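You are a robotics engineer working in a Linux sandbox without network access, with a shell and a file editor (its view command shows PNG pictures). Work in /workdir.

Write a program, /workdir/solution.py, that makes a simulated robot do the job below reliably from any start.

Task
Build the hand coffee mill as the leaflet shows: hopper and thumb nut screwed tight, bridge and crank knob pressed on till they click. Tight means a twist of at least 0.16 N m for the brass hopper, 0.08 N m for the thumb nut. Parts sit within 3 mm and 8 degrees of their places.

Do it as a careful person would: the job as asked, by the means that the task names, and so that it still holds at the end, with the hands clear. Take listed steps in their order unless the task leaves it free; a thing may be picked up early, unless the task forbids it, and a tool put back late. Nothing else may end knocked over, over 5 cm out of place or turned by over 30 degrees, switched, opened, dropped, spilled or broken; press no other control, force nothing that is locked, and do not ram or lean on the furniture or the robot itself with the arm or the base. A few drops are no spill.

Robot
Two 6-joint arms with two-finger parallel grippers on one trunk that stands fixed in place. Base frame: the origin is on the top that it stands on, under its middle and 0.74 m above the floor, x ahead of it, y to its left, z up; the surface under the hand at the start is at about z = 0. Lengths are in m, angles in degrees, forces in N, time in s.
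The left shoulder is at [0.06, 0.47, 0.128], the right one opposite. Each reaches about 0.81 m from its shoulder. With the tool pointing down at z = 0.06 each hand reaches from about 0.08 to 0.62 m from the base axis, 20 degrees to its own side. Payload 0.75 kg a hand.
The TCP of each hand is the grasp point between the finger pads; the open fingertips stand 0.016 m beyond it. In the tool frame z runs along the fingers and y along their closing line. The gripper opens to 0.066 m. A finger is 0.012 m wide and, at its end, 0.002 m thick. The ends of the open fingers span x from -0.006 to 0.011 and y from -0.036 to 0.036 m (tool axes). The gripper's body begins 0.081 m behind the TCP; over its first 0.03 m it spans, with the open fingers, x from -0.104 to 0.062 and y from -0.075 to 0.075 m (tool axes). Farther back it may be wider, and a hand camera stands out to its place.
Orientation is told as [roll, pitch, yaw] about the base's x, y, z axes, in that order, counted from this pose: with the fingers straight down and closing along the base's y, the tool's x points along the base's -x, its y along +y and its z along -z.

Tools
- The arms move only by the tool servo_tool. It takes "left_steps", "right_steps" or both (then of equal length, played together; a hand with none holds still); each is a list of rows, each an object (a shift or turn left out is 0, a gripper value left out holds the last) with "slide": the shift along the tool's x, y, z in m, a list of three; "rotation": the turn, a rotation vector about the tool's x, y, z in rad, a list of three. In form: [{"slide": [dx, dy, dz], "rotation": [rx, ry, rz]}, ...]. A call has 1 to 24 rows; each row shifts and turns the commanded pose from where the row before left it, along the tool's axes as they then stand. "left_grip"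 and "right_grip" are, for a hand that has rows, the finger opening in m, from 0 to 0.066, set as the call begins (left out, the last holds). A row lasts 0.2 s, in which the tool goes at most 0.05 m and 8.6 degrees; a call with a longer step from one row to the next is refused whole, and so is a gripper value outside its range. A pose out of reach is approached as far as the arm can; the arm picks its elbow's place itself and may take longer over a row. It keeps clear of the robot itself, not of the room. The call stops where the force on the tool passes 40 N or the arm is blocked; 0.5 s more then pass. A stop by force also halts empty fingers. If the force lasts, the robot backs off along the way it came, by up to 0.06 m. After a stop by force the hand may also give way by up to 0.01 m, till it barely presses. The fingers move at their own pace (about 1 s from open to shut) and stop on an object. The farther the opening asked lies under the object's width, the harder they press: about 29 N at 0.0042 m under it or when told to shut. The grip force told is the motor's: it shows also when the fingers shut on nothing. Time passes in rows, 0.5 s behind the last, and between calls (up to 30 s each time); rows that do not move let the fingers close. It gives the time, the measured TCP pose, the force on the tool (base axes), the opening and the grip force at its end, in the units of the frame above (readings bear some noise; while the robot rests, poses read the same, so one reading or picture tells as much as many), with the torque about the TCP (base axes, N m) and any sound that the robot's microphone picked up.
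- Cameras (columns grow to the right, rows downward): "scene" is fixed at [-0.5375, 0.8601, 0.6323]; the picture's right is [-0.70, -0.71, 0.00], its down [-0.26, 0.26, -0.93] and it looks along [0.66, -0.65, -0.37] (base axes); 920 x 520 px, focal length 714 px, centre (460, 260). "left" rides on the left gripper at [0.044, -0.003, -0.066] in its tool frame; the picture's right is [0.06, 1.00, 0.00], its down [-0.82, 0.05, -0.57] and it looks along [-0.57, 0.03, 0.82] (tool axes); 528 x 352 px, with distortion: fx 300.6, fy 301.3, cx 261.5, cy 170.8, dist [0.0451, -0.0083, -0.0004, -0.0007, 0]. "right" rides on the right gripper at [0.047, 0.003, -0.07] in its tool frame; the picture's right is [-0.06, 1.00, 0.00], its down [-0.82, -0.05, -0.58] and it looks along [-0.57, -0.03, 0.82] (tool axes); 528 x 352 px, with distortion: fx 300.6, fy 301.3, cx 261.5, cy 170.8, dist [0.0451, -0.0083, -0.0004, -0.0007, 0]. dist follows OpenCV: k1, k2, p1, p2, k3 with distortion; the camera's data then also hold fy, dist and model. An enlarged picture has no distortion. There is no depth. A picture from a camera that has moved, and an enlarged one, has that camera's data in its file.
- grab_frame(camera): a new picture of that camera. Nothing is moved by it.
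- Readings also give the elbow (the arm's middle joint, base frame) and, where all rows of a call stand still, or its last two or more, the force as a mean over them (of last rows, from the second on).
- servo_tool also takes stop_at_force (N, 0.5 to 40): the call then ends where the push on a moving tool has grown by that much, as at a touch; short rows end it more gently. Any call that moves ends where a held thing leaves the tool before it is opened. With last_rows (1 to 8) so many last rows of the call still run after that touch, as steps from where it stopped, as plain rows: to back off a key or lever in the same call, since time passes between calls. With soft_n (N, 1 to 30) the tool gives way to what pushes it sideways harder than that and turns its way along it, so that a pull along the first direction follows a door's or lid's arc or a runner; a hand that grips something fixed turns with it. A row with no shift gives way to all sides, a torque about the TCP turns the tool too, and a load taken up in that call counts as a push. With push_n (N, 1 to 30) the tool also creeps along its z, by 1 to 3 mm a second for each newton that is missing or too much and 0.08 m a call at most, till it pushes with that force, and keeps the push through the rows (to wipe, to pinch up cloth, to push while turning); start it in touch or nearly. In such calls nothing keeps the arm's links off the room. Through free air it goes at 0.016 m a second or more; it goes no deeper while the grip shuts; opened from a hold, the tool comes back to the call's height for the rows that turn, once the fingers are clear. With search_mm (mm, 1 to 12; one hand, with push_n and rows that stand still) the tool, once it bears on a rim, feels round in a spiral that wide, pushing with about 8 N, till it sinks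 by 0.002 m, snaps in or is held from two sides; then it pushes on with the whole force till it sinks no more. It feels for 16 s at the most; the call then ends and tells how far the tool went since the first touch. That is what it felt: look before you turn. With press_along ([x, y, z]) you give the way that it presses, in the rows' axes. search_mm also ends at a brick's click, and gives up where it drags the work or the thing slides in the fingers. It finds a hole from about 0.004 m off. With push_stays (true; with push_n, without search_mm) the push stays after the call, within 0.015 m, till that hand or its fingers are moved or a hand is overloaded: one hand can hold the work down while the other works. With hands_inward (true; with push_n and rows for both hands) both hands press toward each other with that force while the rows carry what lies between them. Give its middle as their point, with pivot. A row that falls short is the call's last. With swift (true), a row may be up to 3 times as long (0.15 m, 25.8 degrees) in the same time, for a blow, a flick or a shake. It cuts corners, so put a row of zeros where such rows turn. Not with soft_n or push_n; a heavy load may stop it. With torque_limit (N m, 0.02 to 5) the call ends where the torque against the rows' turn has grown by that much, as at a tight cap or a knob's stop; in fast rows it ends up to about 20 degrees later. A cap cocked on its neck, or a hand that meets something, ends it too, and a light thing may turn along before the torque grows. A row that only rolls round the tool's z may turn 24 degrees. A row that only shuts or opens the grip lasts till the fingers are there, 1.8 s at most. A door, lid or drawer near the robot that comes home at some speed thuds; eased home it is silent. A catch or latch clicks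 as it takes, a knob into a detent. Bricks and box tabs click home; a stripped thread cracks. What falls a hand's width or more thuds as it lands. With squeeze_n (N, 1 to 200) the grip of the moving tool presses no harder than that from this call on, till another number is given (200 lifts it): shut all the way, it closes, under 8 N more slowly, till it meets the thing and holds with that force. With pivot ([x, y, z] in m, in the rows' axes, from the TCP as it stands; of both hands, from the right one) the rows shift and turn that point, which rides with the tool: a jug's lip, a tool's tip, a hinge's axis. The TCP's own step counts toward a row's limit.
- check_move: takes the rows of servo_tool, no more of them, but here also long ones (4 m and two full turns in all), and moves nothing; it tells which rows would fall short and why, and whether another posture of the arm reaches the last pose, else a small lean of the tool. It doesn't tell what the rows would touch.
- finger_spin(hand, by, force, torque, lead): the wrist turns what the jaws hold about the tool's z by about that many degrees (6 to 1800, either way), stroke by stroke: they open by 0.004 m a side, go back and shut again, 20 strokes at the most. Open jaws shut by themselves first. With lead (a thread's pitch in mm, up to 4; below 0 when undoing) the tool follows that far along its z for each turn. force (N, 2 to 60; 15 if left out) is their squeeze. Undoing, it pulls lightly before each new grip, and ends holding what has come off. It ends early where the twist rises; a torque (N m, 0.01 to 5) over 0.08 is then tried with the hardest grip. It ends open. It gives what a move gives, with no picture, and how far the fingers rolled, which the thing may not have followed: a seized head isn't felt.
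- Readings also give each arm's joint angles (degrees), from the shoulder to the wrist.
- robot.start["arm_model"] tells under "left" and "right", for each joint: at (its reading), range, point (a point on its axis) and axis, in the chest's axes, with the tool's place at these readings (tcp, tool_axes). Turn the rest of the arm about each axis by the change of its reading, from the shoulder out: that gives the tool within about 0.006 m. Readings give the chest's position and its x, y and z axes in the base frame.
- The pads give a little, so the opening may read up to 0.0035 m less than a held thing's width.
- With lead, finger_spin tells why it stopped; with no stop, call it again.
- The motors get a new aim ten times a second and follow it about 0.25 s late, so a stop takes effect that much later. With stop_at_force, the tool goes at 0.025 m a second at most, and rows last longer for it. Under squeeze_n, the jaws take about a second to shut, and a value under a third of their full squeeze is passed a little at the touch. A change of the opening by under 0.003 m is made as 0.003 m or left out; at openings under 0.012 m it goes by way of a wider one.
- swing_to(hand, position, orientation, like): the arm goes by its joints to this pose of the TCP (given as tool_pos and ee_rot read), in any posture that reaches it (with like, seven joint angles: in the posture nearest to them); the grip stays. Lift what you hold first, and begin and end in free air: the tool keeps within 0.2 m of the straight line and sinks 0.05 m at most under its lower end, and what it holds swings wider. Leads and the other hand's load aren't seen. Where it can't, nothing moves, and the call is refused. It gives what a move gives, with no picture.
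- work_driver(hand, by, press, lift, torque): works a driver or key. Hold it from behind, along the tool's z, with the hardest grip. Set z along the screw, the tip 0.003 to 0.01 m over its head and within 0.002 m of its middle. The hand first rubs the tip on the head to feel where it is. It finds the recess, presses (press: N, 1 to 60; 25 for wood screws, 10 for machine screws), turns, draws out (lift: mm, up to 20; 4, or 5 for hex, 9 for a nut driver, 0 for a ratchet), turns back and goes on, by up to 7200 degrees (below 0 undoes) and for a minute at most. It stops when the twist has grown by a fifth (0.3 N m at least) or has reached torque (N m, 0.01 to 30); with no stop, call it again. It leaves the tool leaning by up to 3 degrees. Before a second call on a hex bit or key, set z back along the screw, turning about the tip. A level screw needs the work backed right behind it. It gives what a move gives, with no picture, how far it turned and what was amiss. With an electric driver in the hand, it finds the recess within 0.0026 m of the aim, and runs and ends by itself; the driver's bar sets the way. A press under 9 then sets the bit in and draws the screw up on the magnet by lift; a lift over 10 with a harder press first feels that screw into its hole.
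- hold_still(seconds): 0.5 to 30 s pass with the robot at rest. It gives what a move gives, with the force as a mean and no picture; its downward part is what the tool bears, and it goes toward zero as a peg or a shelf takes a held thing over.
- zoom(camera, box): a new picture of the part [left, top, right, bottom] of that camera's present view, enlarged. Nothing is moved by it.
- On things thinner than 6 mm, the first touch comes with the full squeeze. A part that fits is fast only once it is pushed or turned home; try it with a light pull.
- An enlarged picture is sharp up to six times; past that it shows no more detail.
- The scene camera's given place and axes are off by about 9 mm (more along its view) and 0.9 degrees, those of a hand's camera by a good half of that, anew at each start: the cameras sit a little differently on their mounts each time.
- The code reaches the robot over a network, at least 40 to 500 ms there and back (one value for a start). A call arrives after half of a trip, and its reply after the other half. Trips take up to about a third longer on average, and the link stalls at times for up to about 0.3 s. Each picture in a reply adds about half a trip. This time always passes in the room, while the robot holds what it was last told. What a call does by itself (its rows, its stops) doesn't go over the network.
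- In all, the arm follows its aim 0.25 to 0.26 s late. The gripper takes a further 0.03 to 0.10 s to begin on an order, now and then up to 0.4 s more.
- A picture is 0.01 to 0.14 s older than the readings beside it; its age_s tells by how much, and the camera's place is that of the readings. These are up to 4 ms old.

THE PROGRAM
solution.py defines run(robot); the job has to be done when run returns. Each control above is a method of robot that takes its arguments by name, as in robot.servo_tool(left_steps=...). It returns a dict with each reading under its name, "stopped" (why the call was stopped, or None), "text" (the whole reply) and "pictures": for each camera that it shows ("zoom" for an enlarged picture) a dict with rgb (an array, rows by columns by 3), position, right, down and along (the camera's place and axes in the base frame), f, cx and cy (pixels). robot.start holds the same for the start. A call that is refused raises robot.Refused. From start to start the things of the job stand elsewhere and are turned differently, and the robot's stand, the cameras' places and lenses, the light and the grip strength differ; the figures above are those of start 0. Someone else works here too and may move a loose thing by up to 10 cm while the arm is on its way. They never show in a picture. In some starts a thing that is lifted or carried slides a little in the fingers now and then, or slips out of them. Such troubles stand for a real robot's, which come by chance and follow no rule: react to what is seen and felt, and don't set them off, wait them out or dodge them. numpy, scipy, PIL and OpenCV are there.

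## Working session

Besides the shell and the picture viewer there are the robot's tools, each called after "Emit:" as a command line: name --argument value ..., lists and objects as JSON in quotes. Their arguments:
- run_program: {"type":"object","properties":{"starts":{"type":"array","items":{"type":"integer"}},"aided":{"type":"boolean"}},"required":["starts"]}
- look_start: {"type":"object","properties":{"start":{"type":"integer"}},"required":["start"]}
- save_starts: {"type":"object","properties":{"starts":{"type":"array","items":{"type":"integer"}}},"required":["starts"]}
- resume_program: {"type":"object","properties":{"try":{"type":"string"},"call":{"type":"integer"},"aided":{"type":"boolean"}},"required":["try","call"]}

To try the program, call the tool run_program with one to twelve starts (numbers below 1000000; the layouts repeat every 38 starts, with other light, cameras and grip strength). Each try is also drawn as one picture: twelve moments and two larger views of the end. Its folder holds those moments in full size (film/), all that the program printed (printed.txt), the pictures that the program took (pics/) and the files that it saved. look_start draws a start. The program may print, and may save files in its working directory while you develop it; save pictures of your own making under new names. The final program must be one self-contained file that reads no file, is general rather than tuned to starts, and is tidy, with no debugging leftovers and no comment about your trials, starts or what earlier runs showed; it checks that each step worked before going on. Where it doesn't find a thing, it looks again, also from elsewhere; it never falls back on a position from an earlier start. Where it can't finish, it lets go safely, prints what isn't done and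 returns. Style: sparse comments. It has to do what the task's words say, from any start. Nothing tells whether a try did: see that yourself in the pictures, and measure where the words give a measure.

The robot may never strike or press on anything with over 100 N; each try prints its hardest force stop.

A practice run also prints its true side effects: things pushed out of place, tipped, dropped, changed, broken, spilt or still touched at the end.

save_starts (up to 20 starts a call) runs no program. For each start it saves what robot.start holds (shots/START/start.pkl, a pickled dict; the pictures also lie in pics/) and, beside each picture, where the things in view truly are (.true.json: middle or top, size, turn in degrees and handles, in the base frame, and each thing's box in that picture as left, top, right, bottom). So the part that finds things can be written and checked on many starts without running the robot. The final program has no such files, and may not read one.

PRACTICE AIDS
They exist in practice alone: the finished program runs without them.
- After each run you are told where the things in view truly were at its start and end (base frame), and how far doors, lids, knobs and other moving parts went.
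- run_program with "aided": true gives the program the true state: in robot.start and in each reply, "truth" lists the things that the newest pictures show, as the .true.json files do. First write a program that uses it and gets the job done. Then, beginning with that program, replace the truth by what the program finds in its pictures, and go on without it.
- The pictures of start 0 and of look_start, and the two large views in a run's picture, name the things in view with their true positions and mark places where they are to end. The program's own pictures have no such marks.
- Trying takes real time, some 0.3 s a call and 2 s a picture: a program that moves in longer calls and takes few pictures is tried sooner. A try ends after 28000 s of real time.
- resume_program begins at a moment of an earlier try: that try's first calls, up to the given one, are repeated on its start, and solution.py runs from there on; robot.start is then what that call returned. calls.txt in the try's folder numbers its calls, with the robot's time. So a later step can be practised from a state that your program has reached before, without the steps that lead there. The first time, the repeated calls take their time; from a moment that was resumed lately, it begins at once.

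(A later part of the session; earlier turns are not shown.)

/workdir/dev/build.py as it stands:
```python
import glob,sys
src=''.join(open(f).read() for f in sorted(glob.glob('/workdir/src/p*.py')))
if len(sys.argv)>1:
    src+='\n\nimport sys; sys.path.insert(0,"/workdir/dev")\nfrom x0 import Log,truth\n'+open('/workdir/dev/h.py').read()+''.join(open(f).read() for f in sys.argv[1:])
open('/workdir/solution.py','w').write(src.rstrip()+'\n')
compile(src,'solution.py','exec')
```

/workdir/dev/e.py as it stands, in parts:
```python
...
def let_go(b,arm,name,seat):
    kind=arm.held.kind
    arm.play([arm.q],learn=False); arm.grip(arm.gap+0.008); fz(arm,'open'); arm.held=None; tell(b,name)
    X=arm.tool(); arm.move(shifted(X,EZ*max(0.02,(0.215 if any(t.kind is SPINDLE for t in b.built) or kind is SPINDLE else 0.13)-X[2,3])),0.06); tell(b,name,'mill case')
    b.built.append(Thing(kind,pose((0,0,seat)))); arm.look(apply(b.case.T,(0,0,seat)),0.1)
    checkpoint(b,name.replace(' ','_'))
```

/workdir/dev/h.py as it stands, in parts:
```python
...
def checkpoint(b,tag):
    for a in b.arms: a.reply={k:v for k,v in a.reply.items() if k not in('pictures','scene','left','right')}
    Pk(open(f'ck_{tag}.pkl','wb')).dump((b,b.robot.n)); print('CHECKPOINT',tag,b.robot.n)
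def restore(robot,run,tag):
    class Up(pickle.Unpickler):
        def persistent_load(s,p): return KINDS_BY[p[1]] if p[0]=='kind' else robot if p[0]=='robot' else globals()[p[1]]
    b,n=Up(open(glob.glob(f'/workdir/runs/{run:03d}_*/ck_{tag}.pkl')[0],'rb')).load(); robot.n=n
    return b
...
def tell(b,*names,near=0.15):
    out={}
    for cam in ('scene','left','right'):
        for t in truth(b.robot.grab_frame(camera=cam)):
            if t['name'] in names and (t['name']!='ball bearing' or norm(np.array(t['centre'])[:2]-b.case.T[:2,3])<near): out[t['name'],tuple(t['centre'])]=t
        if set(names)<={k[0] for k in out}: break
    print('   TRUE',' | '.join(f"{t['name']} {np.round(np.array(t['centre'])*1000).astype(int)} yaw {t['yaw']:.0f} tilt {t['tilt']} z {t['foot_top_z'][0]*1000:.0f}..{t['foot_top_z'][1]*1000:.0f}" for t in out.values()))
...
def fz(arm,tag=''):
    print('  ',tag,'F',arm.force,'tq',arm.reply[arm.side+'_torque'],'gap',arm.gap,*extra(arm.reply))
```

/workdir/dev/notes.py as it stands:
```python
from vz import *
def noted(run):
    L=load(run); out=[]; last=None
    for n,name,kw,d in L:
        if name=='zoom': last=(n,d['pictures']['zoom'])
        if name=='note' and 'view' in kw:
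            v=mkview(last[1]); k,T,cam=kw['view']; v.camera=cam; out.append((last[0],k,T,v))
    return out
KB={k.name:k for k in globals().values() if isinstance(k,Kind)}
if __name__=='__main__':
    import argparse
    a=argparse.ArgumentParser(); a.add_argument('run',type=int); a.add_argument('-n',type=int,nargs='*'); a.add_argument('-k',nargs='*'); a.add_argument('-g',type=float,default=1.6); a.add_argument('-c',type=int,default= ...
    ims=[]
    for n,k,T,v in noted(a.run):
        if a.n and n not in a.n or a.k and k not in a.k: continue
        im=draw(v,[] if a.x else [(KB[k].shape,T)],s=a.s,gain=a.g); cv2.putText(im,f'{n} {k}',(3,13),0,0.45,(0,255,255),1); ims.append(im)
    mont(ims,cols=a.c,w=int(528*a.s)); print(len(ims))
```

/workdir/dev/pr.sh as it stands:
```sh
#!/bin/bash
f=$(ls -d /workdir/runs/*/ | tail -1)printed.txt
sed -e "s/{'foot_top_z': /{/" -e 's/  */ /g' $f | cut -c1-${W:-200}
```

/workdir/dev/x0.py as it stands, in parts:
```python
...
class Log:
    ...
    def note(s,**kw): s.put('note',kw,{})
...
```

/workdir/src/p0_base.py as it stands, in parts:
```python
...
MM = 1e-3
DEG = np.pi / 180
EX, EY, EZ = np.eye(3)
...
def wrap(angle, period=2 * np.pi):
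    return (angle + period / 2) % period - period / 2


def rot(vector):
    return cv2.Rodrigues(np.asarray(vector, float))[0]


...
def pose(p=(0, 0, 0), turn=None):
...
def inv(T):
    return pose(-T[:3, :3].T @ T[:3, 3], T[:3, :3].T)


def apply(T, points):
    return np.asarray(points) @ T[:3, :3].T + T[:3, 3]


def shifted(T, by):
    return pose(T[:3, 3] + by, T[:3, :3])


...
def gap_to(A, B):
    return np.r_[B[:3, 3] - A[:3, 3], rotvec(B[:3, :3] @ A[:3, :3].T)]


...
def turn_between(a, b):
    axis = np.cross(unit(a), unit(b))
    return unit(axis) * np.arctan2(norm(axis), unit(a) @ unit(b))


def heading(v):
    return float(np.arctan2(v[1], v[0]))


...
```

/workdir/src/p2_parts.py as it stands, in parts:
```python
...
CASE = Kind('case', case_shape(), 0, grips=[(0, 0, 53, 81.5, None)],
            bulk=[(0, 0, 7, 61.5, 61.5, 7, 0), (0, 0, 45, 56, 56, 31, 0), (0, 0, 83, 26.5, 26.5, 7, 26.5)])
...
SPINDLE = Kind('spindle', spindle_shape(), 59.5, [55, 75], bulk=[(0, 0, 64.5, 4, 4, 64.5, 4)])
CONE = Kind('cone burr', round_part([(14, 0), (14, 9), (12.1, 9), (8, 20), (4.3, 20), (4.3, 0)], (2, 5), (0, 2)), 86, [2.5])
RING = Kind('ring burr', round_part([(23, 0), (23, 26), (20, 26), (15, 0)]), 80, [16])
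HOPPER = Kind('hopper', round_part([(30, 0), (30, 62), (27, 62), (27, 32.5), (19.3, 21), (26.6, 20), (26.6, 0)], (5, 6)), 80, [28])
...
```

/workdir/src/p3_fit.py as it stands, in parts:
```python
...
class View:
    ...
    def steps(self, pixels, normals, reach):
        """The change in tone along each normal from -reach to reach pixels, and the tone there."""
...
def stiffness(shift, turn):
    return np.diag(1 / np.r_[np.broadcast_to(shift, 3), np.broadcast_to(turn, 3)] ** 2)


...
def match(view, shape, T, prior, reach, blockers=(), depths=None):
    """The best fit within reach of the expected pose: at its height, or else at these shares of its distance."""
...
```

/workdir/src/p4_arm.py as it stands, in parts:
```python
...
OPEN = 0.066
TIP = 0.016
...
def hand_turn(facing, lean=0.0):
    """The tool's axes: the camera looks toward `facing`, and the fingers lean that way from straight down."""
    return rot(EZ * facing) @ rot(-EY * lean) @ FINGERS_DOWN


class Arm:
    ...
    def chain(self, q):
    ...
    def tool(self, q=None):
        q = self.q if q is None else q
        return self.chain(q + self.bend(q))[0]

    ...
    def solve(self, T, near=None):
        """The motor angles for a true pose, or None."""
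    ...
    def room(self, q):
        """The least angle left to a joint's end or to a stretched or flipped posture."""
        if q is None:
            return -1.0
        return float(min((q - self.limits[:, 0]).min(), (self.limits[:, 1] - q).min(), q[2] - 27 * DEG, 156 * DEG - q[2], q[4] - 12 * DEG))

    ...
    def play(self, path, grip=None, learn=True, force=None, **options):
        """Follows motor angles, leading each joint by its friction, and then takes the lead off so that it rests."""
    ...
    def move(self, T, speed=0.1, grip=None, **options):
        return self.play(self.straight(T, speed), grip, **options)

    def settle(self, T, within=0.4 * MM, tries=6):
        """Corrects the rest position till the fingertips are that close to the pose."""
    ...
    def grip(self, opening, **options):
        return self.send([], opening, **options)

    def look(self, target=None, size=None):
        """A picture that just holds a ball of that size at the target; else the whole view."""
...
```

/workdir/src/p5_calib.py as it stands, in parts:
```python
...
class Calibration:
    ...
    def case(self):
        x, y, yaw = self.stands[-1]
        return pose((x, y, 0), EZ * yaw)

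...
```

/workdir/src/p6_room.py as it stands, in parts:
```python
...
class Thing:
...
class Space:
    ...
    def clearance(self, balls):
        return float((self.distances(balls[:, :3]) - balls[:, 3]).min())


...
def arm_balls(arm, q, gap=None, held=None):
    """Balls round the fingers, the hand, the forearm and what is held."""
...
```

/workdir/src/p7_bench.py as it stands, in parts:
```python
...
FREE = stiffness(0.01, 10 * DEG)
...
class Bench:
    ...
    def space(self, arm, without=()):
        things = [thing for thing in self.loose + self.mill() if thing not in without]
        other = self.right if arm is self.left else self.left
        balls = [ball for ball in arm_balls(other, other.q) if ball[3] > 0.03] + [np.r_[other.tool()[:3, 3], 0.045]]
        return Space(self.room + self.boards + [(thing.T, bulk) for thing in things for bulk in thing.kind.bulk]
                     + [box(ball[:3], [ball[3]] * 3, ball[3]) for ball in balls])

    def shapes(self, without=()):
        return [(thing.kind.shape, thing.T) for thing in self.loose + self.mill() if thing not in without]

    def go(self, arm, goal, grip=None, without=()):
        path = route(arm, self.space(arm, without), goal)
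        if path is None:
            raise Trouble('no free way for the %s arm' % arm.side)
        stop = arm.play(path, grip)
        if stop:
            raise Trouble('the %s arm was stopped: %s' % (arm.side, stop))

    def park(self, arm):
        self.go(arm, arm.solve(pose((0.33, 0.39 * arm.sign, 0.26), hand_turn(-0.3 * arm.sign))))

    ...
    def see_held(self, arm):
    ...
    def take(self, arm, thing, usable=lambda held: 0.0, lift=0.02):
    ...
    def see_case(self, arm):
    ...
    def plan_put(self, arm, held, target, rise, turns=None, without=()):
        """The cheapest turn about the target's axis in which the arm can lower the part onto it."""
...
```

Emit:
resume_program --try "016_start14" --call 179 --aided true

```text
start 14: the program ran to its end; ended at 367 s after 14 calls; force stops 0; side effects: none; picture: runs/019_start14/film.png
truly, at the start (base frame, m): mill case middle [0.332, -0.009, 0.045], turned 43.0 degrees; grounds drawer middle [0.245, 0.271, 0.029], turned -90.0 degrees; ball bearing middle [0.173, 0.213, 0.004], turned 102.0 degrees; ball bearing middle [0.225, 0.183, 0.013], turned -171.0 degrees; spindle middle [0.445, 0.348, 0.074], turned -90.0 degrees; cone burr middle [0.479, 0.391, 0.019], turned 158.0 degrees; ring burr middle [0.496, 0.234, 0.022], turned 116.0 degrees; hopper lid middle [0.27, -0.262, 0.015], turned 105.0 degrees; spacer middle [0.081, -0.3, 0.004], turned -41.0 degrees; crank middle [0.336, -0.197, 0.022], turned 2.0 degrees; brass hopper middle [0.403, 0.252, 0.04], turned -73.0 degrees; bearing bridge middle [0.159, -0.158, 0.007], turned 100.0 degrees; thumb nut middle [0.363, -0.305, 0.017], turned 18.0 degrees; crank knob middle [0.42, -0.382, 0.025], turned 144.0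 degrees; crank board middle [0.371, -0.256, 0.008], turned -87.0 degrees; burr board middle [0.359, 0.263, 0.017], turned -90.0 degrees
truly, at the end (base frame, m): mill case middle [0.202, 0.002, 0.045], turned 92.0 degrees; ball bearing middle [0.202, 0.002, 0.08], turned 93.0 degrees; spindle middle [0.205, -0.005, 0.138], turned -149.0 degrees; cone burr middle [0.479, 0.391, 0.019], turned 158.0 degrees; ring burr middle [0.496, 0.234, 0.022], turned 116.0 degrees; hopper lid middle [0.27, -0.262, 0.015], turned 105.0 degrees; spacer middle [0.081, -0.3, 0.004], turned -41.0 degrees; crank middle [0.336, -0.197, 0.022], turned 2.0 degrees; brass hopper middle [0.403, 0.252, 0.04], turned -73.0 degrees; bearing bridge middle [0.159, -0.158, 0.007], turned 100.0 degrees; thumb nut middle [0.363, -0.305, 0.017], turned 18.0 degrees; crank knob middle [0.42, -0.382, 0.025], turned 144.0 degrees; crank board middle [0.371, -0.256, 0.008], turned -87.0 degrees; burr board middle [0.359, 0.263, 0.017], turned -90.0 degrees; mill leaflet middle [0.63, -0.275, 0.133], turned -90.0 degrees
[-0.06 -0.18 86.89  0.1   0.15  0.  ]
[ 0.95 -1.84 82.23 -0.35 -0.09  0.03]
   TRUE spindle [202   1 146] yaw -148 tilt 0 z 82..211
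5 [  4.05 -11.09  74.37  -2.66  -0.45  -0.31]
    F [  2.8 -11.4  12.8] tq [0.09, 0.16, -0.13] gap 0.0069 the left tool went since the first touch: [0.0025, -0.0065, -0.0076]
   TRUE ball bearing [202   2  80] yaw 92 tilt 0 z 76..84 | spindle [205  -6 141] yaw -151 tilt 9 z 76..206
10 [  3.99 -11.04  69.24  -3.09  -0.66   1.42]
    F [ 3.3 -8.6 14.2] tq [0.03, 0.05, -0.1] gap 0.0069 the left tool went since the first touch: [0.0, 0.0004, -0.0052]
   TRUE ball bearing [202   2  80] yaw 92 tilt 0 z 76..84 | spindle [205  -6 139] yaw -152 tilt 8 z 74..205
15 [  3.83 -10.42  63.89  -2.23  -0.33   2.41]
    F [-3.2  9.6  9.8] tq [0.01, 0.09, -0.1] gap 0.0069 the left tool went since the first touch: [0.0002, -0.0004, -0.0051]
   TRUE ball bearing [202   2  80] yaw 93 tilt 1 z 76..84 | spindle [205  -6 138] yaw -149 tilt 9 z 73..204
20 [  4.74 -12.65  59.18  -2.41  -0.4    2.92]
    F [-1.9  4.4 12.8] tq [0.22, 0.08, 0.14] gap 0.0069 the left tool went since the first touch: [0.0008, -0.0018, -0.0048]
   TRUE ball bearing [202   2  80] yaw 93 tilt 3 z 76..85 | spindle [206  -9 138] yaw -149 tilt 11 z 73..203
held spindle 0.55 115 [ 1.97  0.73  1.46 -0.52  4.03  0.07] gap 0.0069
   TRUE spindle [205  -5 138] yaw -149 tilt 7 z 73..203
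[ 0.47 -1.38  0.16 -0.05 -0.   -0.01]
[ 1.35 -0.25 -1.27 -0.03 -0.32  0.78]
```

```bash
cd /workdir && cat > dev/t6.py <<'EOF'
def run(robot):
    robot=Log(robot); b=restore(robot,16,'spindle_over'); arm=b.left
    R0=arm.tool()@arm.held.T; turn=heading(R0[:3,0])-heading(b.case.T[:3,0])
    target=lambda z:b.case.T@pose((0,0,z),EZ*turn)
    P=lambda z:target(z)@inv(arm.held.T)
    rel=lambda:gap_to(target(0),arm.tool()@arm.held.T)/U
    print(rel())
    def shot(tag):
        print(tag,rel()); tell(b,'spindle'); v=arm.look(apply(b.case.T,(0,0,0.086)),0.03); robot.note(view=('spindle',arm.tool()@arm.held.T,v.camera))
    shot('over')
    arm.move(P(0.082),0.02,learn=False); arm.settle(P(0.082),0.4*MM,4); shot('in')
    arm.move(P(0.079),0.02,force=-EZ*3); shot('3N')
    arm.play([arm.q],learn=False)
    arm.grip(0.012); shot('open')
    robot.hold_still(seconds=1); shot('later')
EOF
python3 dev/build.py dev/e.py dev/t6.py
```

```text
(no output)
```

Emit:
resume_program --try "016_start14" --call 179 --aided true

```text
start 14: the program ran to its end; ended at 308 s after 19 calls; force stops 0; side effects: none; picture: runs/020_start14/film.png
truly, at the start (base frame, m): mill case middle [0.332, -0.009, 0.045], turned 43.0 degrees; grounds drawer middle [0.245, 0.271, 0.029], turned -90.0 degrees; ball bearing middle [0.173, 0.213, 0.004], turned 102.0 degrees; ball bearing middle [0.225, 0.183, 0.013], turned -171.0 degrees; spindle middle [0.445, 0.348, 0.074], turned -90.0 degrees; cone burr middle [0.479, 0.391, 0.019], turned 158.0 degrees; ring burr middle [0.496, 0.234, 0.022], turned 116.0 degrees; hopper lid middle [0.27, -0.262, 0.015], turned 105.0 degrees; spacer middle [0.081, -0.3, 0.004], turned -41.0 degrees; crank middle [0.336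, -0.197, 0.022], turned 2.0 degrees; brass hopper middle [0.403, 0.252, 0.04], turned -73.0 degrees; bearing bridge middle [0.159, -0.158, 0.007], turned 100.0 degrees; thumb nut middle [0.363, -0.305, 0.017], turned 18.0 degrees; crank knob middle [0.42, -0.382, 0.025], turned 144.0 degrees; crank board middle [0.371, -0.256, 0.008], turned -87.0 degrees; burr board middle [0.359, 0.263, 0.017], turned -90.0 degrees
truly, at the end (base frame, m): mill case middle [0.202, 0.002, 0.045], turned 92.0 degrees; ball bearing middle [0.201, 0.002, 0.08], turned 93.0 degrees; spindle middle [0.201, 0.002, 0.144], turned -148.0 degrees; cone burr middle [0.479, 0.391, 0.019], turned 158.0 degrees; ring burr middle [0.496, 0.234, 0.022], turned 116.0 degrees; hopper lid middle [0.27, -0.262, 0.015], turned 105.0 degrees; spacer middle [0.081, -0.3, 0.004], turned -41.0 degrees; crank middle [0.336, -0.197, 0.022], turned 2.0 degrees; brass hopper middle [0.403, 0.252, 0.04], turned -73.0 degrees; bearing bridge middle [0.159, -0.158, 0.007], turned 100.0 degrees; thumb nut middle [0.363, -0.305, 0.017], turned 18.0 degrees; crank knob middle [0.42, -0.382, 0.025], turned 144.0 degrees; crank board middle [0.371, -0.256, 0.008], turned -87.0 degrees; burr board middle [0.359, 0.263, 0.017], turned -90.0 degrees; mill leaflet middle [0.63, -0.275, 0.133], turned -90.0 degrees
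[-0.06 -0.18 86.89  0.1   0.15  0.  ]
over [-0.06 -0.18 86.89  0.1   0.15  0.  ]
   TRUE spindle [201   2 151] yaw -148 tilt 1 z 86..216
in [ 0.43 -0.19 82.36 -0.06 -0.01  0.12]
   TRUE spindle [201   2 147] yaw -148 tilt 0 z 82..211
3N [-0.27 -0.43 80.07 -0.1   0.09 -0.07]
   TRUE spindle [201   2 144] yaw -148 tilt 0 z 79..209
open [-0.51  0.49 80.08 -0.    0.12 -0.07]
   TRUE spindle [201   2 144] yaw -148 tilt 0 z 79..209
later [-0.76  1.12 79.99 -0.04  0.14 -0.05]
   TRUE spindle [201   2 144] yaw -148 tilt 0 z 79..209
```

```bash
cd /workdir/dev && python3 notes.py 20 -g 1.4 -c 3
```

```text
5
```

View /tmp/a.png

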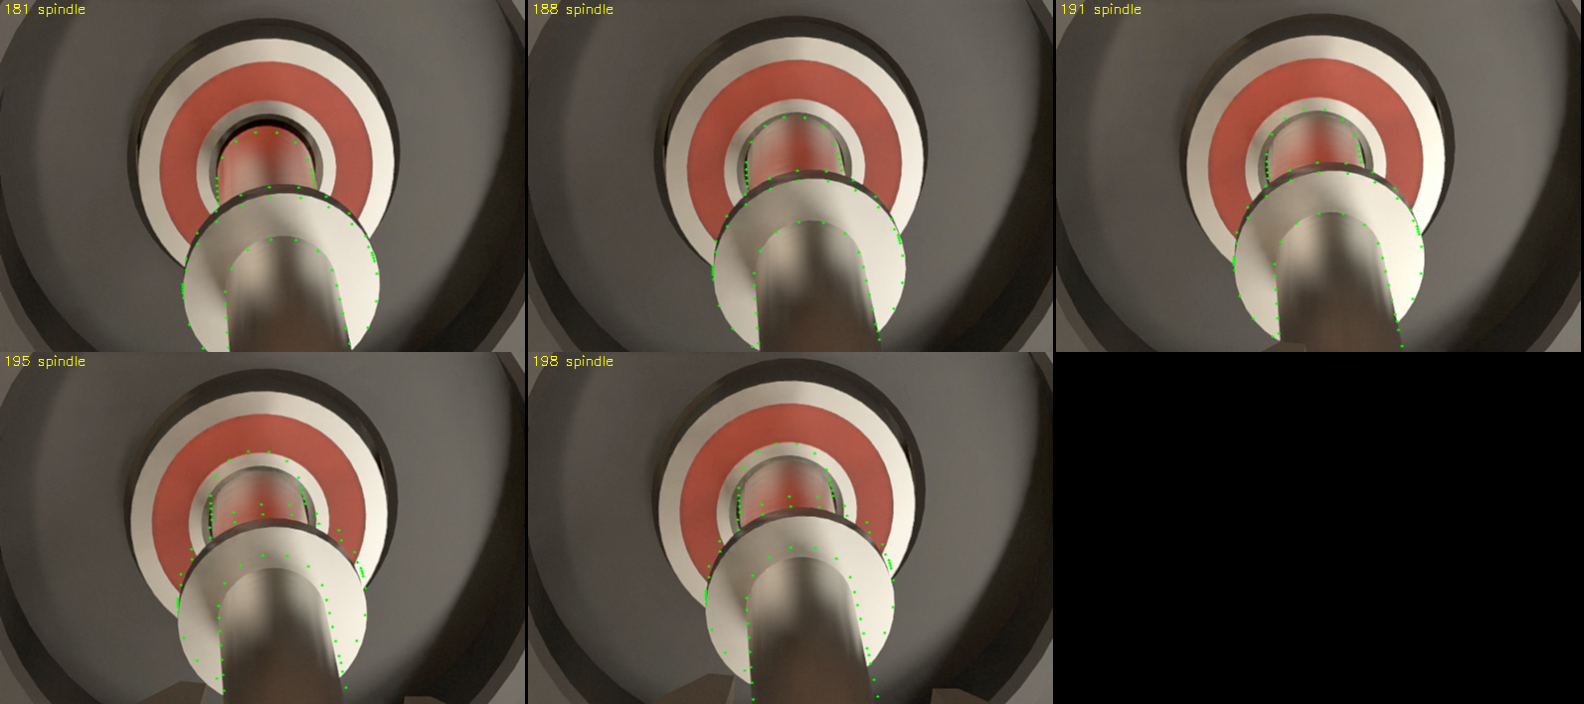

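```bash
cd /workdir
cat > dev/t6.py <<'EOF'
def run(robot):
    robot=Log(robot); b=restore(robot,16,'spindle_over'); arm=b.left
    R0=arm.tool()@arm.held.T; turn=heading(R0[:3,0])-heading(b.case.T[:3,0])
    target=lambda z:b.case.T@pose((0,0,z),EZ*turn)
    P=lambda z:target(z)@inv(arm.held.T)
    rel=lambda:gap_to(target(0),arm.tool()@arm.held.T)/U
    print(arm.held.T)
    arm.move(P(0.082),0.02,learn=False); arm.settle(P(0.082),0.4*MM,4)
    arm.move(P(0.079),0.02,force=-EZ*3)
    arm.play([arm.q],learn=False)
    arm.grip(0.013); tell(b,'spindle')
    arm.move(P(0.08-0.02),0.03); print(rel()); tell(b,'spindle')
    arm.grip(0); print(rel()); tell(b,'spindle')
    for F in (4,8,12,16,20,20,20,24,24,24):
        z=rel()[2]*MM
        arm.move(P(z-0.003),0.02,force=-EZ*F); print(F,rel()); fz(arm); tell(b,'spindle')
    b.see_held(arm)
    let_go(b,arm,'spindle',SPINDLE.seat)
EOF
python3 dev/build.py dev/e.py dev/t6.py
```

```text
(no output)
```

Emit:
resume_program --try "016_start14" --call 179 --aided true

```text
start 14: the program ran to its end; ended at 330 s after 37 calls; force stops 0; side effects: none; picture: runs/021_start14/film.png
truly, at the start (base frame, m): mill case middle [0.332, -0.009, 0.045], turned 43.0 degrees; grounds drawer middle [0.245, 0.271, 0.029], turned -90.0 degrees; ball bearing middle [0.173, 0.213, 0.004], turned 102.0 degrees; ball bearing middle [0.225, 0.183, 0.013], turned -171.0 degrees; spindle middle [0.445, 0.348, 0.074], turned -90.0 degrees; cone burr middle [0.479, 0.391, 0.019], turned 158.0 degrees; ring burr middle [0.496, 0.234, 0.022], turned 116.0 degrees; hopper lid middle [0.27, -0.262, 0.015], turned 105.0 degrees; spacer middle [0.081, -0.3, 0.004], turned -41.0 degrees; crank middle [0.336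, -0.197, 0.022], turned 2.0 degrees; brass hopper middle [0.403, 0.252, 0.04], turned -73.0 degrees; bearing bridge middle [0.159, -0.158, 0.007], turned 100.0 degrees; thumb nut middle [0.363, -0.305, 0.017], turned 18.0 degrees; crank knob middle [0.42, -0.382, 0.025], turned 144.0 degrees; crank board middle [0.371, -0.256, 0.008], turned -87.0 degrees; burr board middle [0.359, 0.263, 0.017], turned -90.0 degrees
truly, at the end (base frame, m): mill case middle [0.202, 0.002, 0.045], turned 92.0 degrees; grounds drawer middle [0.218, 0.003, 0.034], turned 92.0 degrees; ball bearing middle [0.202, 0.002, 0.08], turned 92.0 degrees; ball bearing middle [0.225, 0.183, 0.013], turned -171.0 degrees; spindle middle [0.202, 0.001, 0.124], turned -150.0 degrees; cone burr middle [0.479, 0.391, 0.019], turned 158.0 degrees; ring burr middle [0.496, 0.234, 0.022], turned 116.0 degrees; hopper lid middle [0.27, -0.262, 0.015], turned 105.0 degrees; spacer middle [0.081, -0.3, 0.004], turned -41.0 degrees; crank middle [0.336, -0.197, 0.022], turned 2.0 degrees; brass hopper middle [0.403, 0.252, 0.04], turned -73.0 degrees; bearing bridge middle [0.159, -0.158, 0.007], turned 100.0 degrees; thumb nut middle [0.363, -0.305, 0.017], turned 18.0 degrees; crank knob middle [0.42, -0.382, 0.025], turned 144.0 degrees; crank board middle [0.371, -0.256, 0.008], turned -87.0 degrees; mill leaflet middle [0.63, -0.275, 0.133], turned -90.0 degrees
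[[-0.26 -0.97  0.01  0.  ]
 [-0.97  0.26  0.    0.  ]
 [-0.   -0.01 -1.    0.07]
 [ 0.    0.    0.    1.  ]]
   TRUE spindle [201   2 145] yaw -148 tilt 0 z 80..209
[-0.25  1.32 60.47 -0.09  0.08  0.2 ]
   TRUE spindle [201   2 145] yaw -148 tilt 0 z 80..209
[-0.49  0.55 60.55 -0.31  0.12  0.2 ]
   TRUE spindle [201   2 145] yaw -148 tilt 0 z 80..209
4 [-0.13  0.02 60.17 -0.1   0.09 -0.01]
    F [-1.7  4.6  2.8] tq [-0.03, -0.09, 0.11] gap 0.0069
   TRUE spindle [202   0 144] yaw -148 tilt 1 z 79..209
8 [-0.1  -0.39 59.95 -0.19  0.06 -0.  ]
    F [ 1.4 -1.5  9.4] tq [0.29, -0.01, -0.01] gap 0.0069
   TRUE spindle [202   0 144] yaw -149 tilt 1 z 79..209
12 [-0.28 -0.56 57.68 -0.15  0.28  0.2 ]
    F [ 2.5 -6.4 13.8] tq [0.22, -0.03, 0.08] gap 0.0069
   TRUE spindle [202   0 142] yaw -148 tilt 2 z 77..207
16 [-0.53 -0.33 52.7   0.04  0.33  0.11]
    F [ 2.8 -8.2 14.5] tq [0.19, -0.04, -0.02] gap 0.0069
   TRUE spindle [202   0 137] yaw -149 tilt 2 z 72..202
20 [-0.7   0.35 50.59 -0.05  0.3   0.32]
    F [-1.1  4.2 14.2] tq [-0.15, -0.05, 0.11] gap 0.0069
   TRUE spindle [201   1 135] yaw -149 tilt 1 z 71..200
20 [-0.74  0.76 42.44  0.3   0.51  0.14]
    F [ 0.8  1.8 12. ] tq [-0.12, -0.18, 0.0] gap 0.0069
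   TRUE spindle [202   1 128] yaw -150 tilt 2 z 63..193
20 [-0.62  0.6  39.2   0.01  0.42  0.25]
    F [-0.2  3.8 15.3] tq [0.01, -0.02, 0.08] gap 0.0069
   TRUE spindle [202   0 125] yaw -150 tilt 1 z 60..189
24 [-0.54  0.46 38.18 -0.18  0.36  0.16]
    F [ 2.5 -6.5 26.2] tq [0.23, 0.02, -0.08] gap 0.0069
   TRUE spindle [202   1 124] yaw -150 tilt 1 z 59..189
24 [-0.51  0.35 38.17 -0.27  0.33  0.36]
    F [-0.9  5.8 20.9] tq [-0.1, 0.04, 0.06] gap 0.0069
   TRUE spindle [202   1 124] yaw -150 tilt 1 z 59..189
24 [-0.6   0.44 38.19 -0.11  0.49  0.16]
    F [ 1.4 -5.3 25.4] tq [0.22, -0.04, 0.05] gap 0.0069
   TRUE spindle [202   0 124] yaw -150 tilt 2 z 59..189
held spindle 0.49 102 [-4.4   0.06 -3.43 -0.19 -0.72 -0.01] gap 0.0069
   open F [-0.6  1.  -0.8] tq [-0.1, -0.04, -0.06] gap 0.0148
   TRUE spindle [202   1 124] yaw -150 tilt 1 z 59..189
   TRUE mill case [202   2  45] yaw 92 tilt 0 z 0..90 | spindle [202   1 124] yaw -150 tilt 1 z 59..189
CHECKPOINT spindle 216
```

```bash
cd /workdir && dev/pr.sh | head -20
```

```text
[[-0.26 -0.97 0.01 0. ]
 [-0.97 0.26 0. 0. ]
 [-0. -0.01 -1. 0.07]
 [ 0. 0. 0. 1. ]]
 TRUE spindle [201 2 145] yaw -148 tilt 0 z 80..209
[-0.25 1.32 60.47 -0.09 0.08 0.2 ]
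 TRUE spindle [201 2 145] yaw -148 tilt 0 z 80..209
[-0.49 0.55 60.55 -0.31 0.12 0.2 ]
 TRUE spindle [201 2 145] yaw -148 tilt 0 z 80..209
4 [-0.13 0.02 60.17 -0.1 0.09 -0.01]
 F [-1.7 4.6 2.8] tq [-0.03, -0.09, 0.11] gap 0.0069
 TRUE spindle [202 0 144] yaw -148 tilt 1 z 79..209
8 [-0.1 -0.39 59.95 -0.19 0.06 -0. ]
 F [ 1.4 -1.5 9.4] tq [0.29, -0.01, -0.01] gap 0.0069
 TRUE spindle [202 0 144] yaw -149 tilt 1 z 79..209
12 [-0.28 -0.56 57.68 -0.15 0.28 0.2 ]
 F [ 2.5 -6.4 13.8] tq [0.22, -0.03, 0.08] gap 0.0069
 TRUE spindle [202 0 142] yaw -148 tilt 2 z 77..207
16 [-0.53 -0.33 52.7 0.04 0.33 0.11]
 F [ 2.8 -8.2 14.5] tq [0.19, -0.04, -0.02] gap 0.0069
```

```bash
cd /workdir && cat > dev/t6.py <<'EOF'
def run(robot):
    robot=Log(robot); b=restore(robot,21,'spindle'); out=[]
    for arm,spots in ((b.left,[(0.042,-0.042)]),(b.right,[(-0.042,0.042),(-0.042,-0.042)])):
        for xy in spots:
            p=apply(b.case.T,(*xy,0.076)); facing=heading(p-b.case.T[:3,3])+np.pi
            best=None
            for f in np.arange(0,360,20)*DEG:
                P=lambda z:pose(p+EZ*(z+TIP),hand_turn(f))
                q=arm.solve(P(0.004))
                if arm.room(q)>0.1 and b.space(arm).clearance(arm_balls(arm,q,0))>0.002:
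                    c=abs(wrap(f-facing-np.pi))
                    if best is None or c<best[0]: best=c,f
            if best is None: print('none'); continue
            f=best[1]; arm.grip(0); b.go(arm,arm.solve(P(0.03)))
            arm.move(P(0.002),0.03)
            for F in (0,3,10,18,26,10):
                arm.move(shifted(arm.tool(),-EZ*0.001),0.02,force=-EZ*F)
                v=arm.look(); fit=match(v,CASE.shape,b.case.T,FREE,0.008,b.shapes([b.case]),depths=(1,))
                true=b.case.T@inv(fit.T)@v.tool
                d=gap_to(v.tool,true); J=arm.chain(arm.q)[1]
                print(F,round(fit.score,2),fit.count,arm.force,(v.tool[:3,3]-p)*1000,d/U,'dq',np.linalg.solve(J,d)/DEG,'tau',J[2]*F)
            arm.move(P(0.13),0.08,learn=False)
        b.park(arm)
EOF
python3 dev/build.py dev/e.py dev/t6.py
```

```text
(no output)
```

Emit:
resume_program --try "021_start14" --call 216 --aided true

```text
start 14: the program ran to its end; ended at 415 s after 53 calls; force stops 0; side effects: none; picture: runs/022_start14/film.png
truly, at the start (base frame, m): mill case middle [0.332, -0.009, 0.045], turned 43.0 degrees; grounds drawer middle [0.245, 0.271, 0.029], turned -90.0 degrees; ball bearing middle [0.173, 0.213, 0.004], turned 102.0 degrees; ball bearing middle [0.225, 0.183, 0.013], turned -171.0 degrees; spindle middle [0.445, 0.348, 0.074], turned -90.0 degrees; cone burr middle [0.479, 0.391, 0.019], turned 158.0 degrees; ring burr middle [0.496, 0.234, 0.022], turned 116.0 degrees; hopper lid middle [0.27, -0.262, 0.015], turned 105.0 degrees; spacer middle [0.081, -0.3, 0.004], turned -41.0 degrees; crank middle [0.336, -0.197, 0.022], turned 2.0 degrees; brass hopper middle [0.403, 0.252, 0.04], turned -73.0 degrees; bearing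 bridge middle [0.159, -0.158, 0.007], turned 100.0 degrees; thumb nut middle [0.363, -0.305, 0.017], turned 18.0 degrees; crank knob middle [0.42, -0.382, 0.025], turned 144.0 degrees; crank board middle [0.371, -0.256, 0.008], turned -87.0 degrees; burr board middle [0.359, 0.263, 0.017], turned -90.0 degrees
truly, at the end (base frame, m): mill case middle [0.202, 0.002, 0.045], turned 92.0 degrees; ball bearing middle [0.202, 0.002, 0.08], turned 92.0 degrees; ball bearing middle [0.225, 0.183, 0.013], turned -171.0 degrees; spindle middle [0.202, 0.001, 0.124], turned -150.0 degrees; cone burr middle [0.479, 0.391, 0.019], turned 158.0 degrees; ring burr middle [0.496, 0.234, 0.022], turned 116.0 degrees; hopper lid middle [0.27, -0.262, 0.015], turned 105.0 degrees; spacer middle [0.081, -0.3, 0.004], turned -41.0 degrees; crank middle [0.336, -0.197, 0.022], turned 2.0 degrees; brass hopper middle [0.403, 0.252, 0.04], turned -73.0 degrees; bearing bridge middle [0.159, -0.158, 0.007], turned 100.0 degrees; thumb nut middle [0.363, -0.305, 0.017], turned 18.0 degrees; crank knob middle [0.42, -0.382, 0.025], turned 144.0 degrees; burr board middle [0.359, 0.263, 0.017], turned -90.0 degrees; crank board middle [0.371, -0.256, 0.008], turned -87.0 degrees; mill leaflet middle [0.63, -0.275, 0.133], turned -90.0 degrees
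7] [-1.5   0.01 16.32] [-0.33  1.47 -0.19 -0.11  0.01 -0.13] dq [-0.05 -0.33  0.57  0.05 -0.34 -0.2 ] tau [-0.   -8.32 -5.2  -0.02 -0.05 -0.  ]
26 0.87 76 [-0.9  2.2 21.6] [-1.48  0.13 16.31] [-0.34  1.39 -0.21 -0.09  0.02 -0.1 ] dq [-0.05 -0.3   0.53  0.05 -0.3  -0.16] tau [ -0.   -12.02  -7.52  -0.02  -0.07  -0.  ]
10 0.87 76 [ 0.6 -3.1 10.6] [-1.52  0.12 16.41] [-0.31  1.42 -0.28 -0.09  0.03 -0.09] dq [-0.06 -0.29  0.53  0.07 -0.3  -0.17] tau [-0.   -4.62 -2.89 -0.01 -0.03 -0.  ]
0 0.82 66 [-0.7 -0.4 -1.4] [-0.29  2.77 16.62] [-1.16 -1.33 -0.61  0.12 -0.01  0.08] dq [ 0.1  -0.32  0.62  0.02 -0.42  0.02] tau [ 0. -0. -0. -0. -0.  0.]
3 0.82 66 [-1.2 -2.3  2.7] [-0.37  3.04 16.48] [-0.91 -1.15 -0.51  0.21  0.03  0.09] dq [ 0.05 -0.34  0.63  0.07 -0.5  -0.06] tau [ 0.   -1.34 -0.86 -0.01 -0.01  0.  ]
10 0.84 66 [ 1.3  5.  11.9] [-0.6   3.23 16.57] [-0.63 -1.36 -0.62  0.22 -0.03  0.13] dq [ 0.03 -0.37  0.71  0.02 -0.56 -0.09] tau [ 0.   -4.48 -2.88 -0.03 -0.04  0.  ]
18 0.81 66 [-0.2 -1.2 15.8] [-0.61  3.25 16.58] [-0.64 -1.38 -0.68  0.19 -0.1   0.17] dq [ 0.07 -0.36  0.7  -0.06 -0.55 -0.08] tau [ 0.   -8.07 -5.18 -0.05 -0.07  0.  ]
26 0.82 67 [ 0.2  0.9 23.7] [-0.47  3.05 16.59] [-0.73 -1.15 -0.6   0.21  0.01  0.07] dq [ 0.03 -0.32  0.62  0.06 -0.5  -0.05] tau [  0.   -11.65  -7.48  -0.05  -0.1    0.  ]
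10 0.83 67 [-0.8 -3.5  7. ] [-0.36  3.11 16.6 ] [-0.78 -1.31 -0.61  0.26 -0.06  0.15] dq [ 0.06 -0.39  0.74 -0.01 -0.61 -0.07] tau [ 0.   -4.48 -2.88 -0.02 -0.04  0.  ]
0 0.83 47 [-0.5 -4.  -1.8] [ 0.27  0.14 16.44] [ 0.21  0.21 -0.34  0.23  0.06 -0.03] dq [-0.07 -0.06  0.17  0.15 -0.3  -0.08] tau [ 0. -0. -0. -0. -0. -0.]
3 0.81 48 [-1.7 -4.9  2.7] [ 0.09  0.06 16.43] [ 0.21  0.43 -0.35  0.22  0.1  -0.07] dq [-0.08 -0.    0.07  0.18 -0.24 -0.05] tau [ 0.   -1.42 -0.88 -0.01 -0.01 -0.  ]
10 0.83 49 [ 2.2  5.2 12.5] [-0.    0.3  16.26] [ 0.37  0.22 -0.16  0.22  0.1  -0.04] dq [-0.11 -0.03  0.09  0.19 -0.22 -0.11] tau [ 0.   -4.74 -2.92 -0.03 -0.03 -0.  ]
18 0.83 47 [ 2.1  4.1 17.7] [-0.06  0.31 16.26] [ 0.48  0.16 -0.19  0.16  0.06 -0.07] dq [-0.1  -0.01  0.05  0.12 -0.17 -0.06] tau [ 0.   -8.53 -5.26 -0.03 -0.06 -0.  ]
26 0.84 46 [ 0.4  0.2 22.5] [ 0.1   0.06 16.28] [ 0.4   0.33 -0.23  0.29  0.1  -0.03] dq [-0.12 -0.05  0.13  0.22 -0.3  -0.15] tau [  0.   -12.32  -7.6   -0.02  -0.1   -0.  ]
10 0.84 45 [ 0.6 -0.9  8.3] [ 0.01 -0.08 16.34] [ 0.34  0.3  -0.28  0.3   0.14 -0.04] dq [-0.13 -0.05  0.14  0.26 -0.31 -0.16] tau [ 0.   -4.74 -2.92 -0.   -0.04 -0.  ]
```

```bash
cd /workdir
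ls runs | tail -3; dev/pr.sh | head -5
```

```text
020_start14
021_start14
022_start14
0 0.87 74 [-3.7 6.8 -2.6] [-0.28 -0.89 19.17] [-0.52 1.29 -0.38 -0.12 0.06 -0.09] dq [-0.05 -0.3 0.56 0.11 -0.35 -0.17] tau [-0. -0. -0. -0. -0. -0.]
3 0.87 76 [-2.2 4.7 -0.9] [-1.45 0.61 16.6 ] [-0.42 1.22 -0.42 -0.16 0.05 -0.09] dq [-0.06 -0.3 0.57 0.11 -0.39 -0.18] tau [-0. -1.39 -0.86 -0.01 -0. 0. ]
10 0.87 76 [ 0.8 -4.3 8.2] [-1.37 0.27 16.34] [-0.49 1.17 -0.23 -0.1 0.03 -0.09] dq [-0.03 -0.28 0.49 0.07 -0.3 -0.13] tau [-0. -4.62 -2.89 -0.02 -0.02 -0. ]
18 0.87 76 [ 1.8 -4.6 17.7] [-1.5 0.01 16.32] [-0.33 1.47 -0.19 -0.11 0.01 -0.13] dq [-0.05 -0.33 0.57 0.05 -0.34 -0.2 ] tau [-0. -8.32 -5.2 -0.02 -0.05 -0. ]
26 0.87 76 [-0.9 2.2 21.6] [-1.48 0.13 16.31] [-0.34 1.39 -0.21 -0.09 0.02 -0.1 ] dq [-0.05 -0.3 0.53 0.05 -0.3 -0.16] tau [ -0. -12.02 -7.52 -0.02 -0.07 -0. ]
```

```bash
cd /workdir && cat > dev/f.py <<'EOF'
TOP=0.1885
def spindle_of(b): return [t for t in b.built if t.kind is SPINDLE][0]
def top_of(b): return apply(b.case.T@spindle_of(b).T,(0,0,0.129))
def see_spindle(b,arm):
    sp=spindle_of(b); T=b.case.T@sp.T
    v=arm.look(apply(T,(0,0,0.115)),0.06)
    if arm.held: v.blockers.append((arm.held.kind.shape,v.tool@arm.held.T))
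    bl=[(k,X) for k,X in b.shapes() if k is not SPINDLE.shape]
    fit=match(v,SPINDLE.shape,T,stiffness((3*MM,3*MM,0.5*MM),(1.5*DEG,1.5*DEG,1*DEG)),0.006,bl)
    b.robot.note(view=('spindle',fit.T,v.camera))
    top=apply(inv(b.case.T)@fit.T,(0,0,0.129)); print('spindle',round(fit.score,2),fit.count,top/MM)
    R=rot(turn_between(EZ,top-(0,0,0.08)))@rot(EZ*heading(sp.T[:3,0])); sp.T=pose(np.array([0,0,0.08])-R[:,2]*0.0205,R)
def press(b,arm,z,gap,forces=(5,12,20,26),name=None,at=(0,0),near=None):
    near=arm.tool() if near is None else near
    f=heading(-near[:3,0]); P=lambda h:pose(apply(b.case.T,(*at,h+TIP)),hand_turn(f))@pose((-0.004,0,0))
    arm.move(P(z+0.008),0.05,grip=gap); arm.settle(P(z+0.006),0.7*MM,2)
    for F in forces:
        h=arm.tool()[2,3]-TIP
        arm.move(P(min(h,z+0.006)-0.003),0.02,force=-EZ*F); print('press',F,gap_to(P(z),arm.tool())/U); fz(arm); tell(b,name)
    return P
def put2(b,arm,kind,name,entry,steps,over_top=True,turns=None,at=(0,0)):
    seat=kind.seat
    th=[t for t in b.loose if t.kind is kind][0]
    skip=[b.case]
    low=max(steps[-1],seat)
    plan=lambda held:b.plan_put(arm,held,b.case.T@pose((*at,low)),EZ*(entry-low+0.005),turns,skip)
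    b.take(arm,th,lambda held:plan(held)[0],0.02)
    tell(b,name)
    cost,turn=plan(arm.held.T)
    def target(z):
        sp=spindle_of(b).T; off=(sp[:3,2]*(min(z,TOP)-0.08))[:2] if over_top else np.zeros(2)
        return b.case.T@pose((*(off+at),z),EZ*turn)
    P=lambda z:target(z)@inv(arm.held.T)
    rel=lambda:gap_to(target((arm.tool()@arm.held.T)[2,3])@pose((0,0,-(arm.tool()@arm.held.T)[2,3])),arm.tool()@arm.held.T)/U
    X=P(entry+0.012); back=-X[:3,0]*(1,1,0)*(kind.radius*0.9+0.002)
    b.go(arm,arm.solve(shifted(X,back)))
    b.see_case(arm); see_spindle(b,arm); b.see_held(arm)
    arm.move(P(entry+0.007),0.04); print(rel()); arm.move(P(entry+0.002),0.03); print(rel()); arm.settle(P(entry+0.002),0.6*MM,4); print(rel())
    checkpoint(b,name.replace(' ','_')+'_over')
    for z in steps:
        arm.move(P(z),0.03,learn=False); print('to',z,rel()); fz(arm); tell(b,name,'spindle')
    b.see_held(arm)
    return P,rel
def release(b,arm,name,more=0.008):
    kind=arm.held.kind
    arm.play([arm.q],learn=False); arm.grip(arm.gap+more); fz(arm,'open'); arm.held=None; tell(b,name,'spindle')
    b.built.append(Thing(kind,pose((0,0,kind.seat))))
def leave(b,arm,name):
    X=arm.tool(); arm.move(shifted(X,EZ*max(0.02,0.215-X[2,3])),0.06,learn=False); tell(b,name,'spindle','mill case')
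    arm.grip(OPEN); arm.look(apply(b.case.T,(0,0,0.13)),0.15)
    checkpoint(b,name.replace(' ','_'))
EOF
cat > dev/t6.py <<'EOF'
def run(robot):
    robot=Log(robot); b=restore(robot,21,'spindle'); arm=b.left
    put2(b,arm,CONE,'cone burr',TOP,(0.183,0.174,0.165,0.14,0.112,0.094)); release(b,arm,'cone burr')
    arm.move(shifted(arm.tool(),EZ*0.022),0.05); press(b,arm,0.106,0.011,name='cone burr'); leave(b,arm,'cone burr')
    put2(b,arm,RING,'ring burr',TOP,(0.15,0.11,0.093,0.087,0.079),False); release(b,arm,'ring burr')
    arm.move(shifted(arm.tool(),EZ*0.018),0.05); press(b,arm,0.106,0.041,name='ring burr'); leave(b,arm,'ring burr')
    put2(b,arm,HOPPER,'brass hopper',TOP,(0.15,0.11,0.1,0.093,0.087),False)
    checkpoint(b,'hopper_on')
EOF
python3 dev/build.py dev/e.py dev/f.py dev/t6.py
```

```text
(no output)
```

Emit:
resume_program --try "021_start14" --call 216 --aided true

```text
start 14: the program crashed; ended at 497 s after 122 calls; force stops 0; side effects: mill hopper is still touched; picture: runs/023_start14/film.png
truly, at the start (base frame, m): mill case middle [0.332, -0.009, 0.045], turned 43.0 degrees; grounds drawer middle [0.245, 0.271, 0.029], turned -90.0 degrees; ball bearing middle [0.173, 0.213, 0.004], turned 102.0 degrees; ball bearing middle [0.225, 0.183, 0.013], turned -171.0 degrees; spindle middle [0.445, 0.348, 0.074], turned -90.0 degrees; cone burr middle [0.479, 0.391, 0.019], turned 158.0 degrees; ring burr middle [0.496, 0.234, 0.022], turned 116.0 degrees; hopper lid middle [0.27, -0.262, 0.015], turned 105.0 degrees; spacer middle [0.081, -0.3, 0.004], turned -41.0 degrees; crank middle [0.336, -0.197, 0.022], turned 2.0 degrees; brass hopper middle [0.403, 0.252, 0.04], turned -73.0 degrees; bearing bridge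 middle [0.159, -0.158, 0.007], turned 100.0 degrees; thumb nut middle [0.363, -0.305, 0.017], turned 18.0 degrees; crank knob middle [0.42, -0.382, 0.025], turned 144.0 degrees; crank board middle [0.371, -0.256, 0.008], turned -87.0 degrees; burr board middle [0.359, 0.263, 0.017], turned -90.0 degrees
truly, at the end (base frame, m): mill case middle [0.202, 0.002, 0.045], turned 92.0 degrees; grounds drawer middle [0.218, 0.003, 0.034], turned 92.0 degrees; ball bearing middle [0.201, 0.002, 0.08], turned 93.0 degrees; ball bearing middle [0.225, 0.183, 0.013], turned -171.0 degrees; spindle middle [0.201, 0.002, 0.124], turned -150.0 degrees; cone burr middle [0.201, 0.002, 0.096], turned 93.0 degrees; ring burr middle [0.202, 0.001, 0.093], turned 72.0 degrees; hopper lid middle [0.27, -0.262, 0.015], turned 105.0 degrees; spacer middle [0.081, -0.3, 0.004], turned -41.0 degrees; crank middle [0.336, -0.197, 0.022], turned 2.0 degrees; brass hopper middle [0.404, 0.252, 0.057], turned -73.0 degrees; bearing bridge middle [0.159, -0.158, 0.007], turned 100.0 degrees; thumb nut middle [0.363, -0.305, 0.017], turned 18.0 degrees; crank knob middle [0.42, -0.382, 0.025], turned 144.0 degrees; burr board middle [0.359, 0.263, 0.017], turned -90.0 degrees; crank board middle [0.371, -0.256, 0.008], turned -87.0 degrees
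p 0.0407
   TRUE ring burr [202   1  93] yaw 72 tilt 0 z 80..106
press 12 [-0.27  1.86 -0.    0.21  0.05  0.02]
    F [-1.5  4.7 11.7] tq [0.1, -0.34, 0.09] gap 0.0407
   TRUE ring burr [202   1  93] yaw 72 tilt 0 z 80..106
press 20 [-0.27  1.86  0.    0.31  0.07  0.12]
    F [-0.7  2.8 19.2] tq [0.14, -0.27, 0.22] gap 0.0407
   TRUE ring burr [202   1  93] yaw 72 tilt 0 z 80..106
press 26 [-0.37  1.86 -0.1   0.21  0.05  0.02]
    F [ 0.7 -3.  26.8] tq [0.37, -0.34, 0.01] gap 0.0407
   TRUE ring burr [202   1  93] yaw 72 tilt 0 z 80..106
   TRUE mill case [202   2  45] yaw 92 tilt 0 z 0..90 | spindle [201   2 124] yaw -150 tilt 0 z 59..188 | ring burr [202   1  93] yaw 72 tilt 0 z 80..106
CHECKPOINT ring_burr 325
see hopper 0.56 189 [-2.6  -0.36  0.19 -0.09 -0.32  0.02]
see hopper 0.49 210 [-0.55  0.05  0.62  0.09  0.16  0.18]
at grip [-0.06 -0.2   0.24]
held hopper 0.5 198 [-0.29  0.38 -0.09  0.02  0.1   0.02] gap 0.0596
   TRUE brass hopper [404 252  57] yaw -73 tilt 0 z 25..88
Traceback (most recent call last):
  File "solution.py", line 1274, in run
    put2(b,arm,HOPPER,'brass hopper',TOP,(0.15,0.11,0.1,0.093,0.087),False)
    ~~~~^^^^^^^^^^^^^^^^^^^^^^^^^^^^^^^^^^^^^^^^^^^^^^^^^^^^^^^^^^^^^^^^^^^
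  File "solution.py", line 1252, in put2
    b.go(arm,arm.solve(shifted(X,back)))
    ~~~~^^^^^^^^^^^^^^^^^^^^^^^^^^^^^^^^
  File "solution.py", line 950, in go
    path = route(arm, self.space(arm, without), goal)
  File "solution.py", line 882, in route
    ends = [(arm.tool(q)[:3, 3], space.clearance(arm_balls(arm, q, held=arm.held)) - 2 * MM) for q in (arm.q, goal)]
                                                 ~~~~~~~~~^^^^^^^^^^^^^^^^^^^^^^^
  File "solution.py", line 855, in arm_balls
    tool, _, pivots = arm.chain(q + arm.bend(q))
                                    ~~~~~~~~^^^
  File "solution.py", line 544, in bend
    return self.errors[:6] + np.r_[0, self.errors[12:], 0] * self.load(q)
                                                             ~~~~~~~~~^^^
  File "solution.py", line 540, in load
    T, J, _ = self.chain(q)
              ~~~~~~~~~~^^^
  File "solution.py", line 534, in chain
    R = R @ rot(self.axes[j] * (q[j] - self.q0[j]))
                                ~^^^
TypeError: 'NoneType' object is not subscriptable
```

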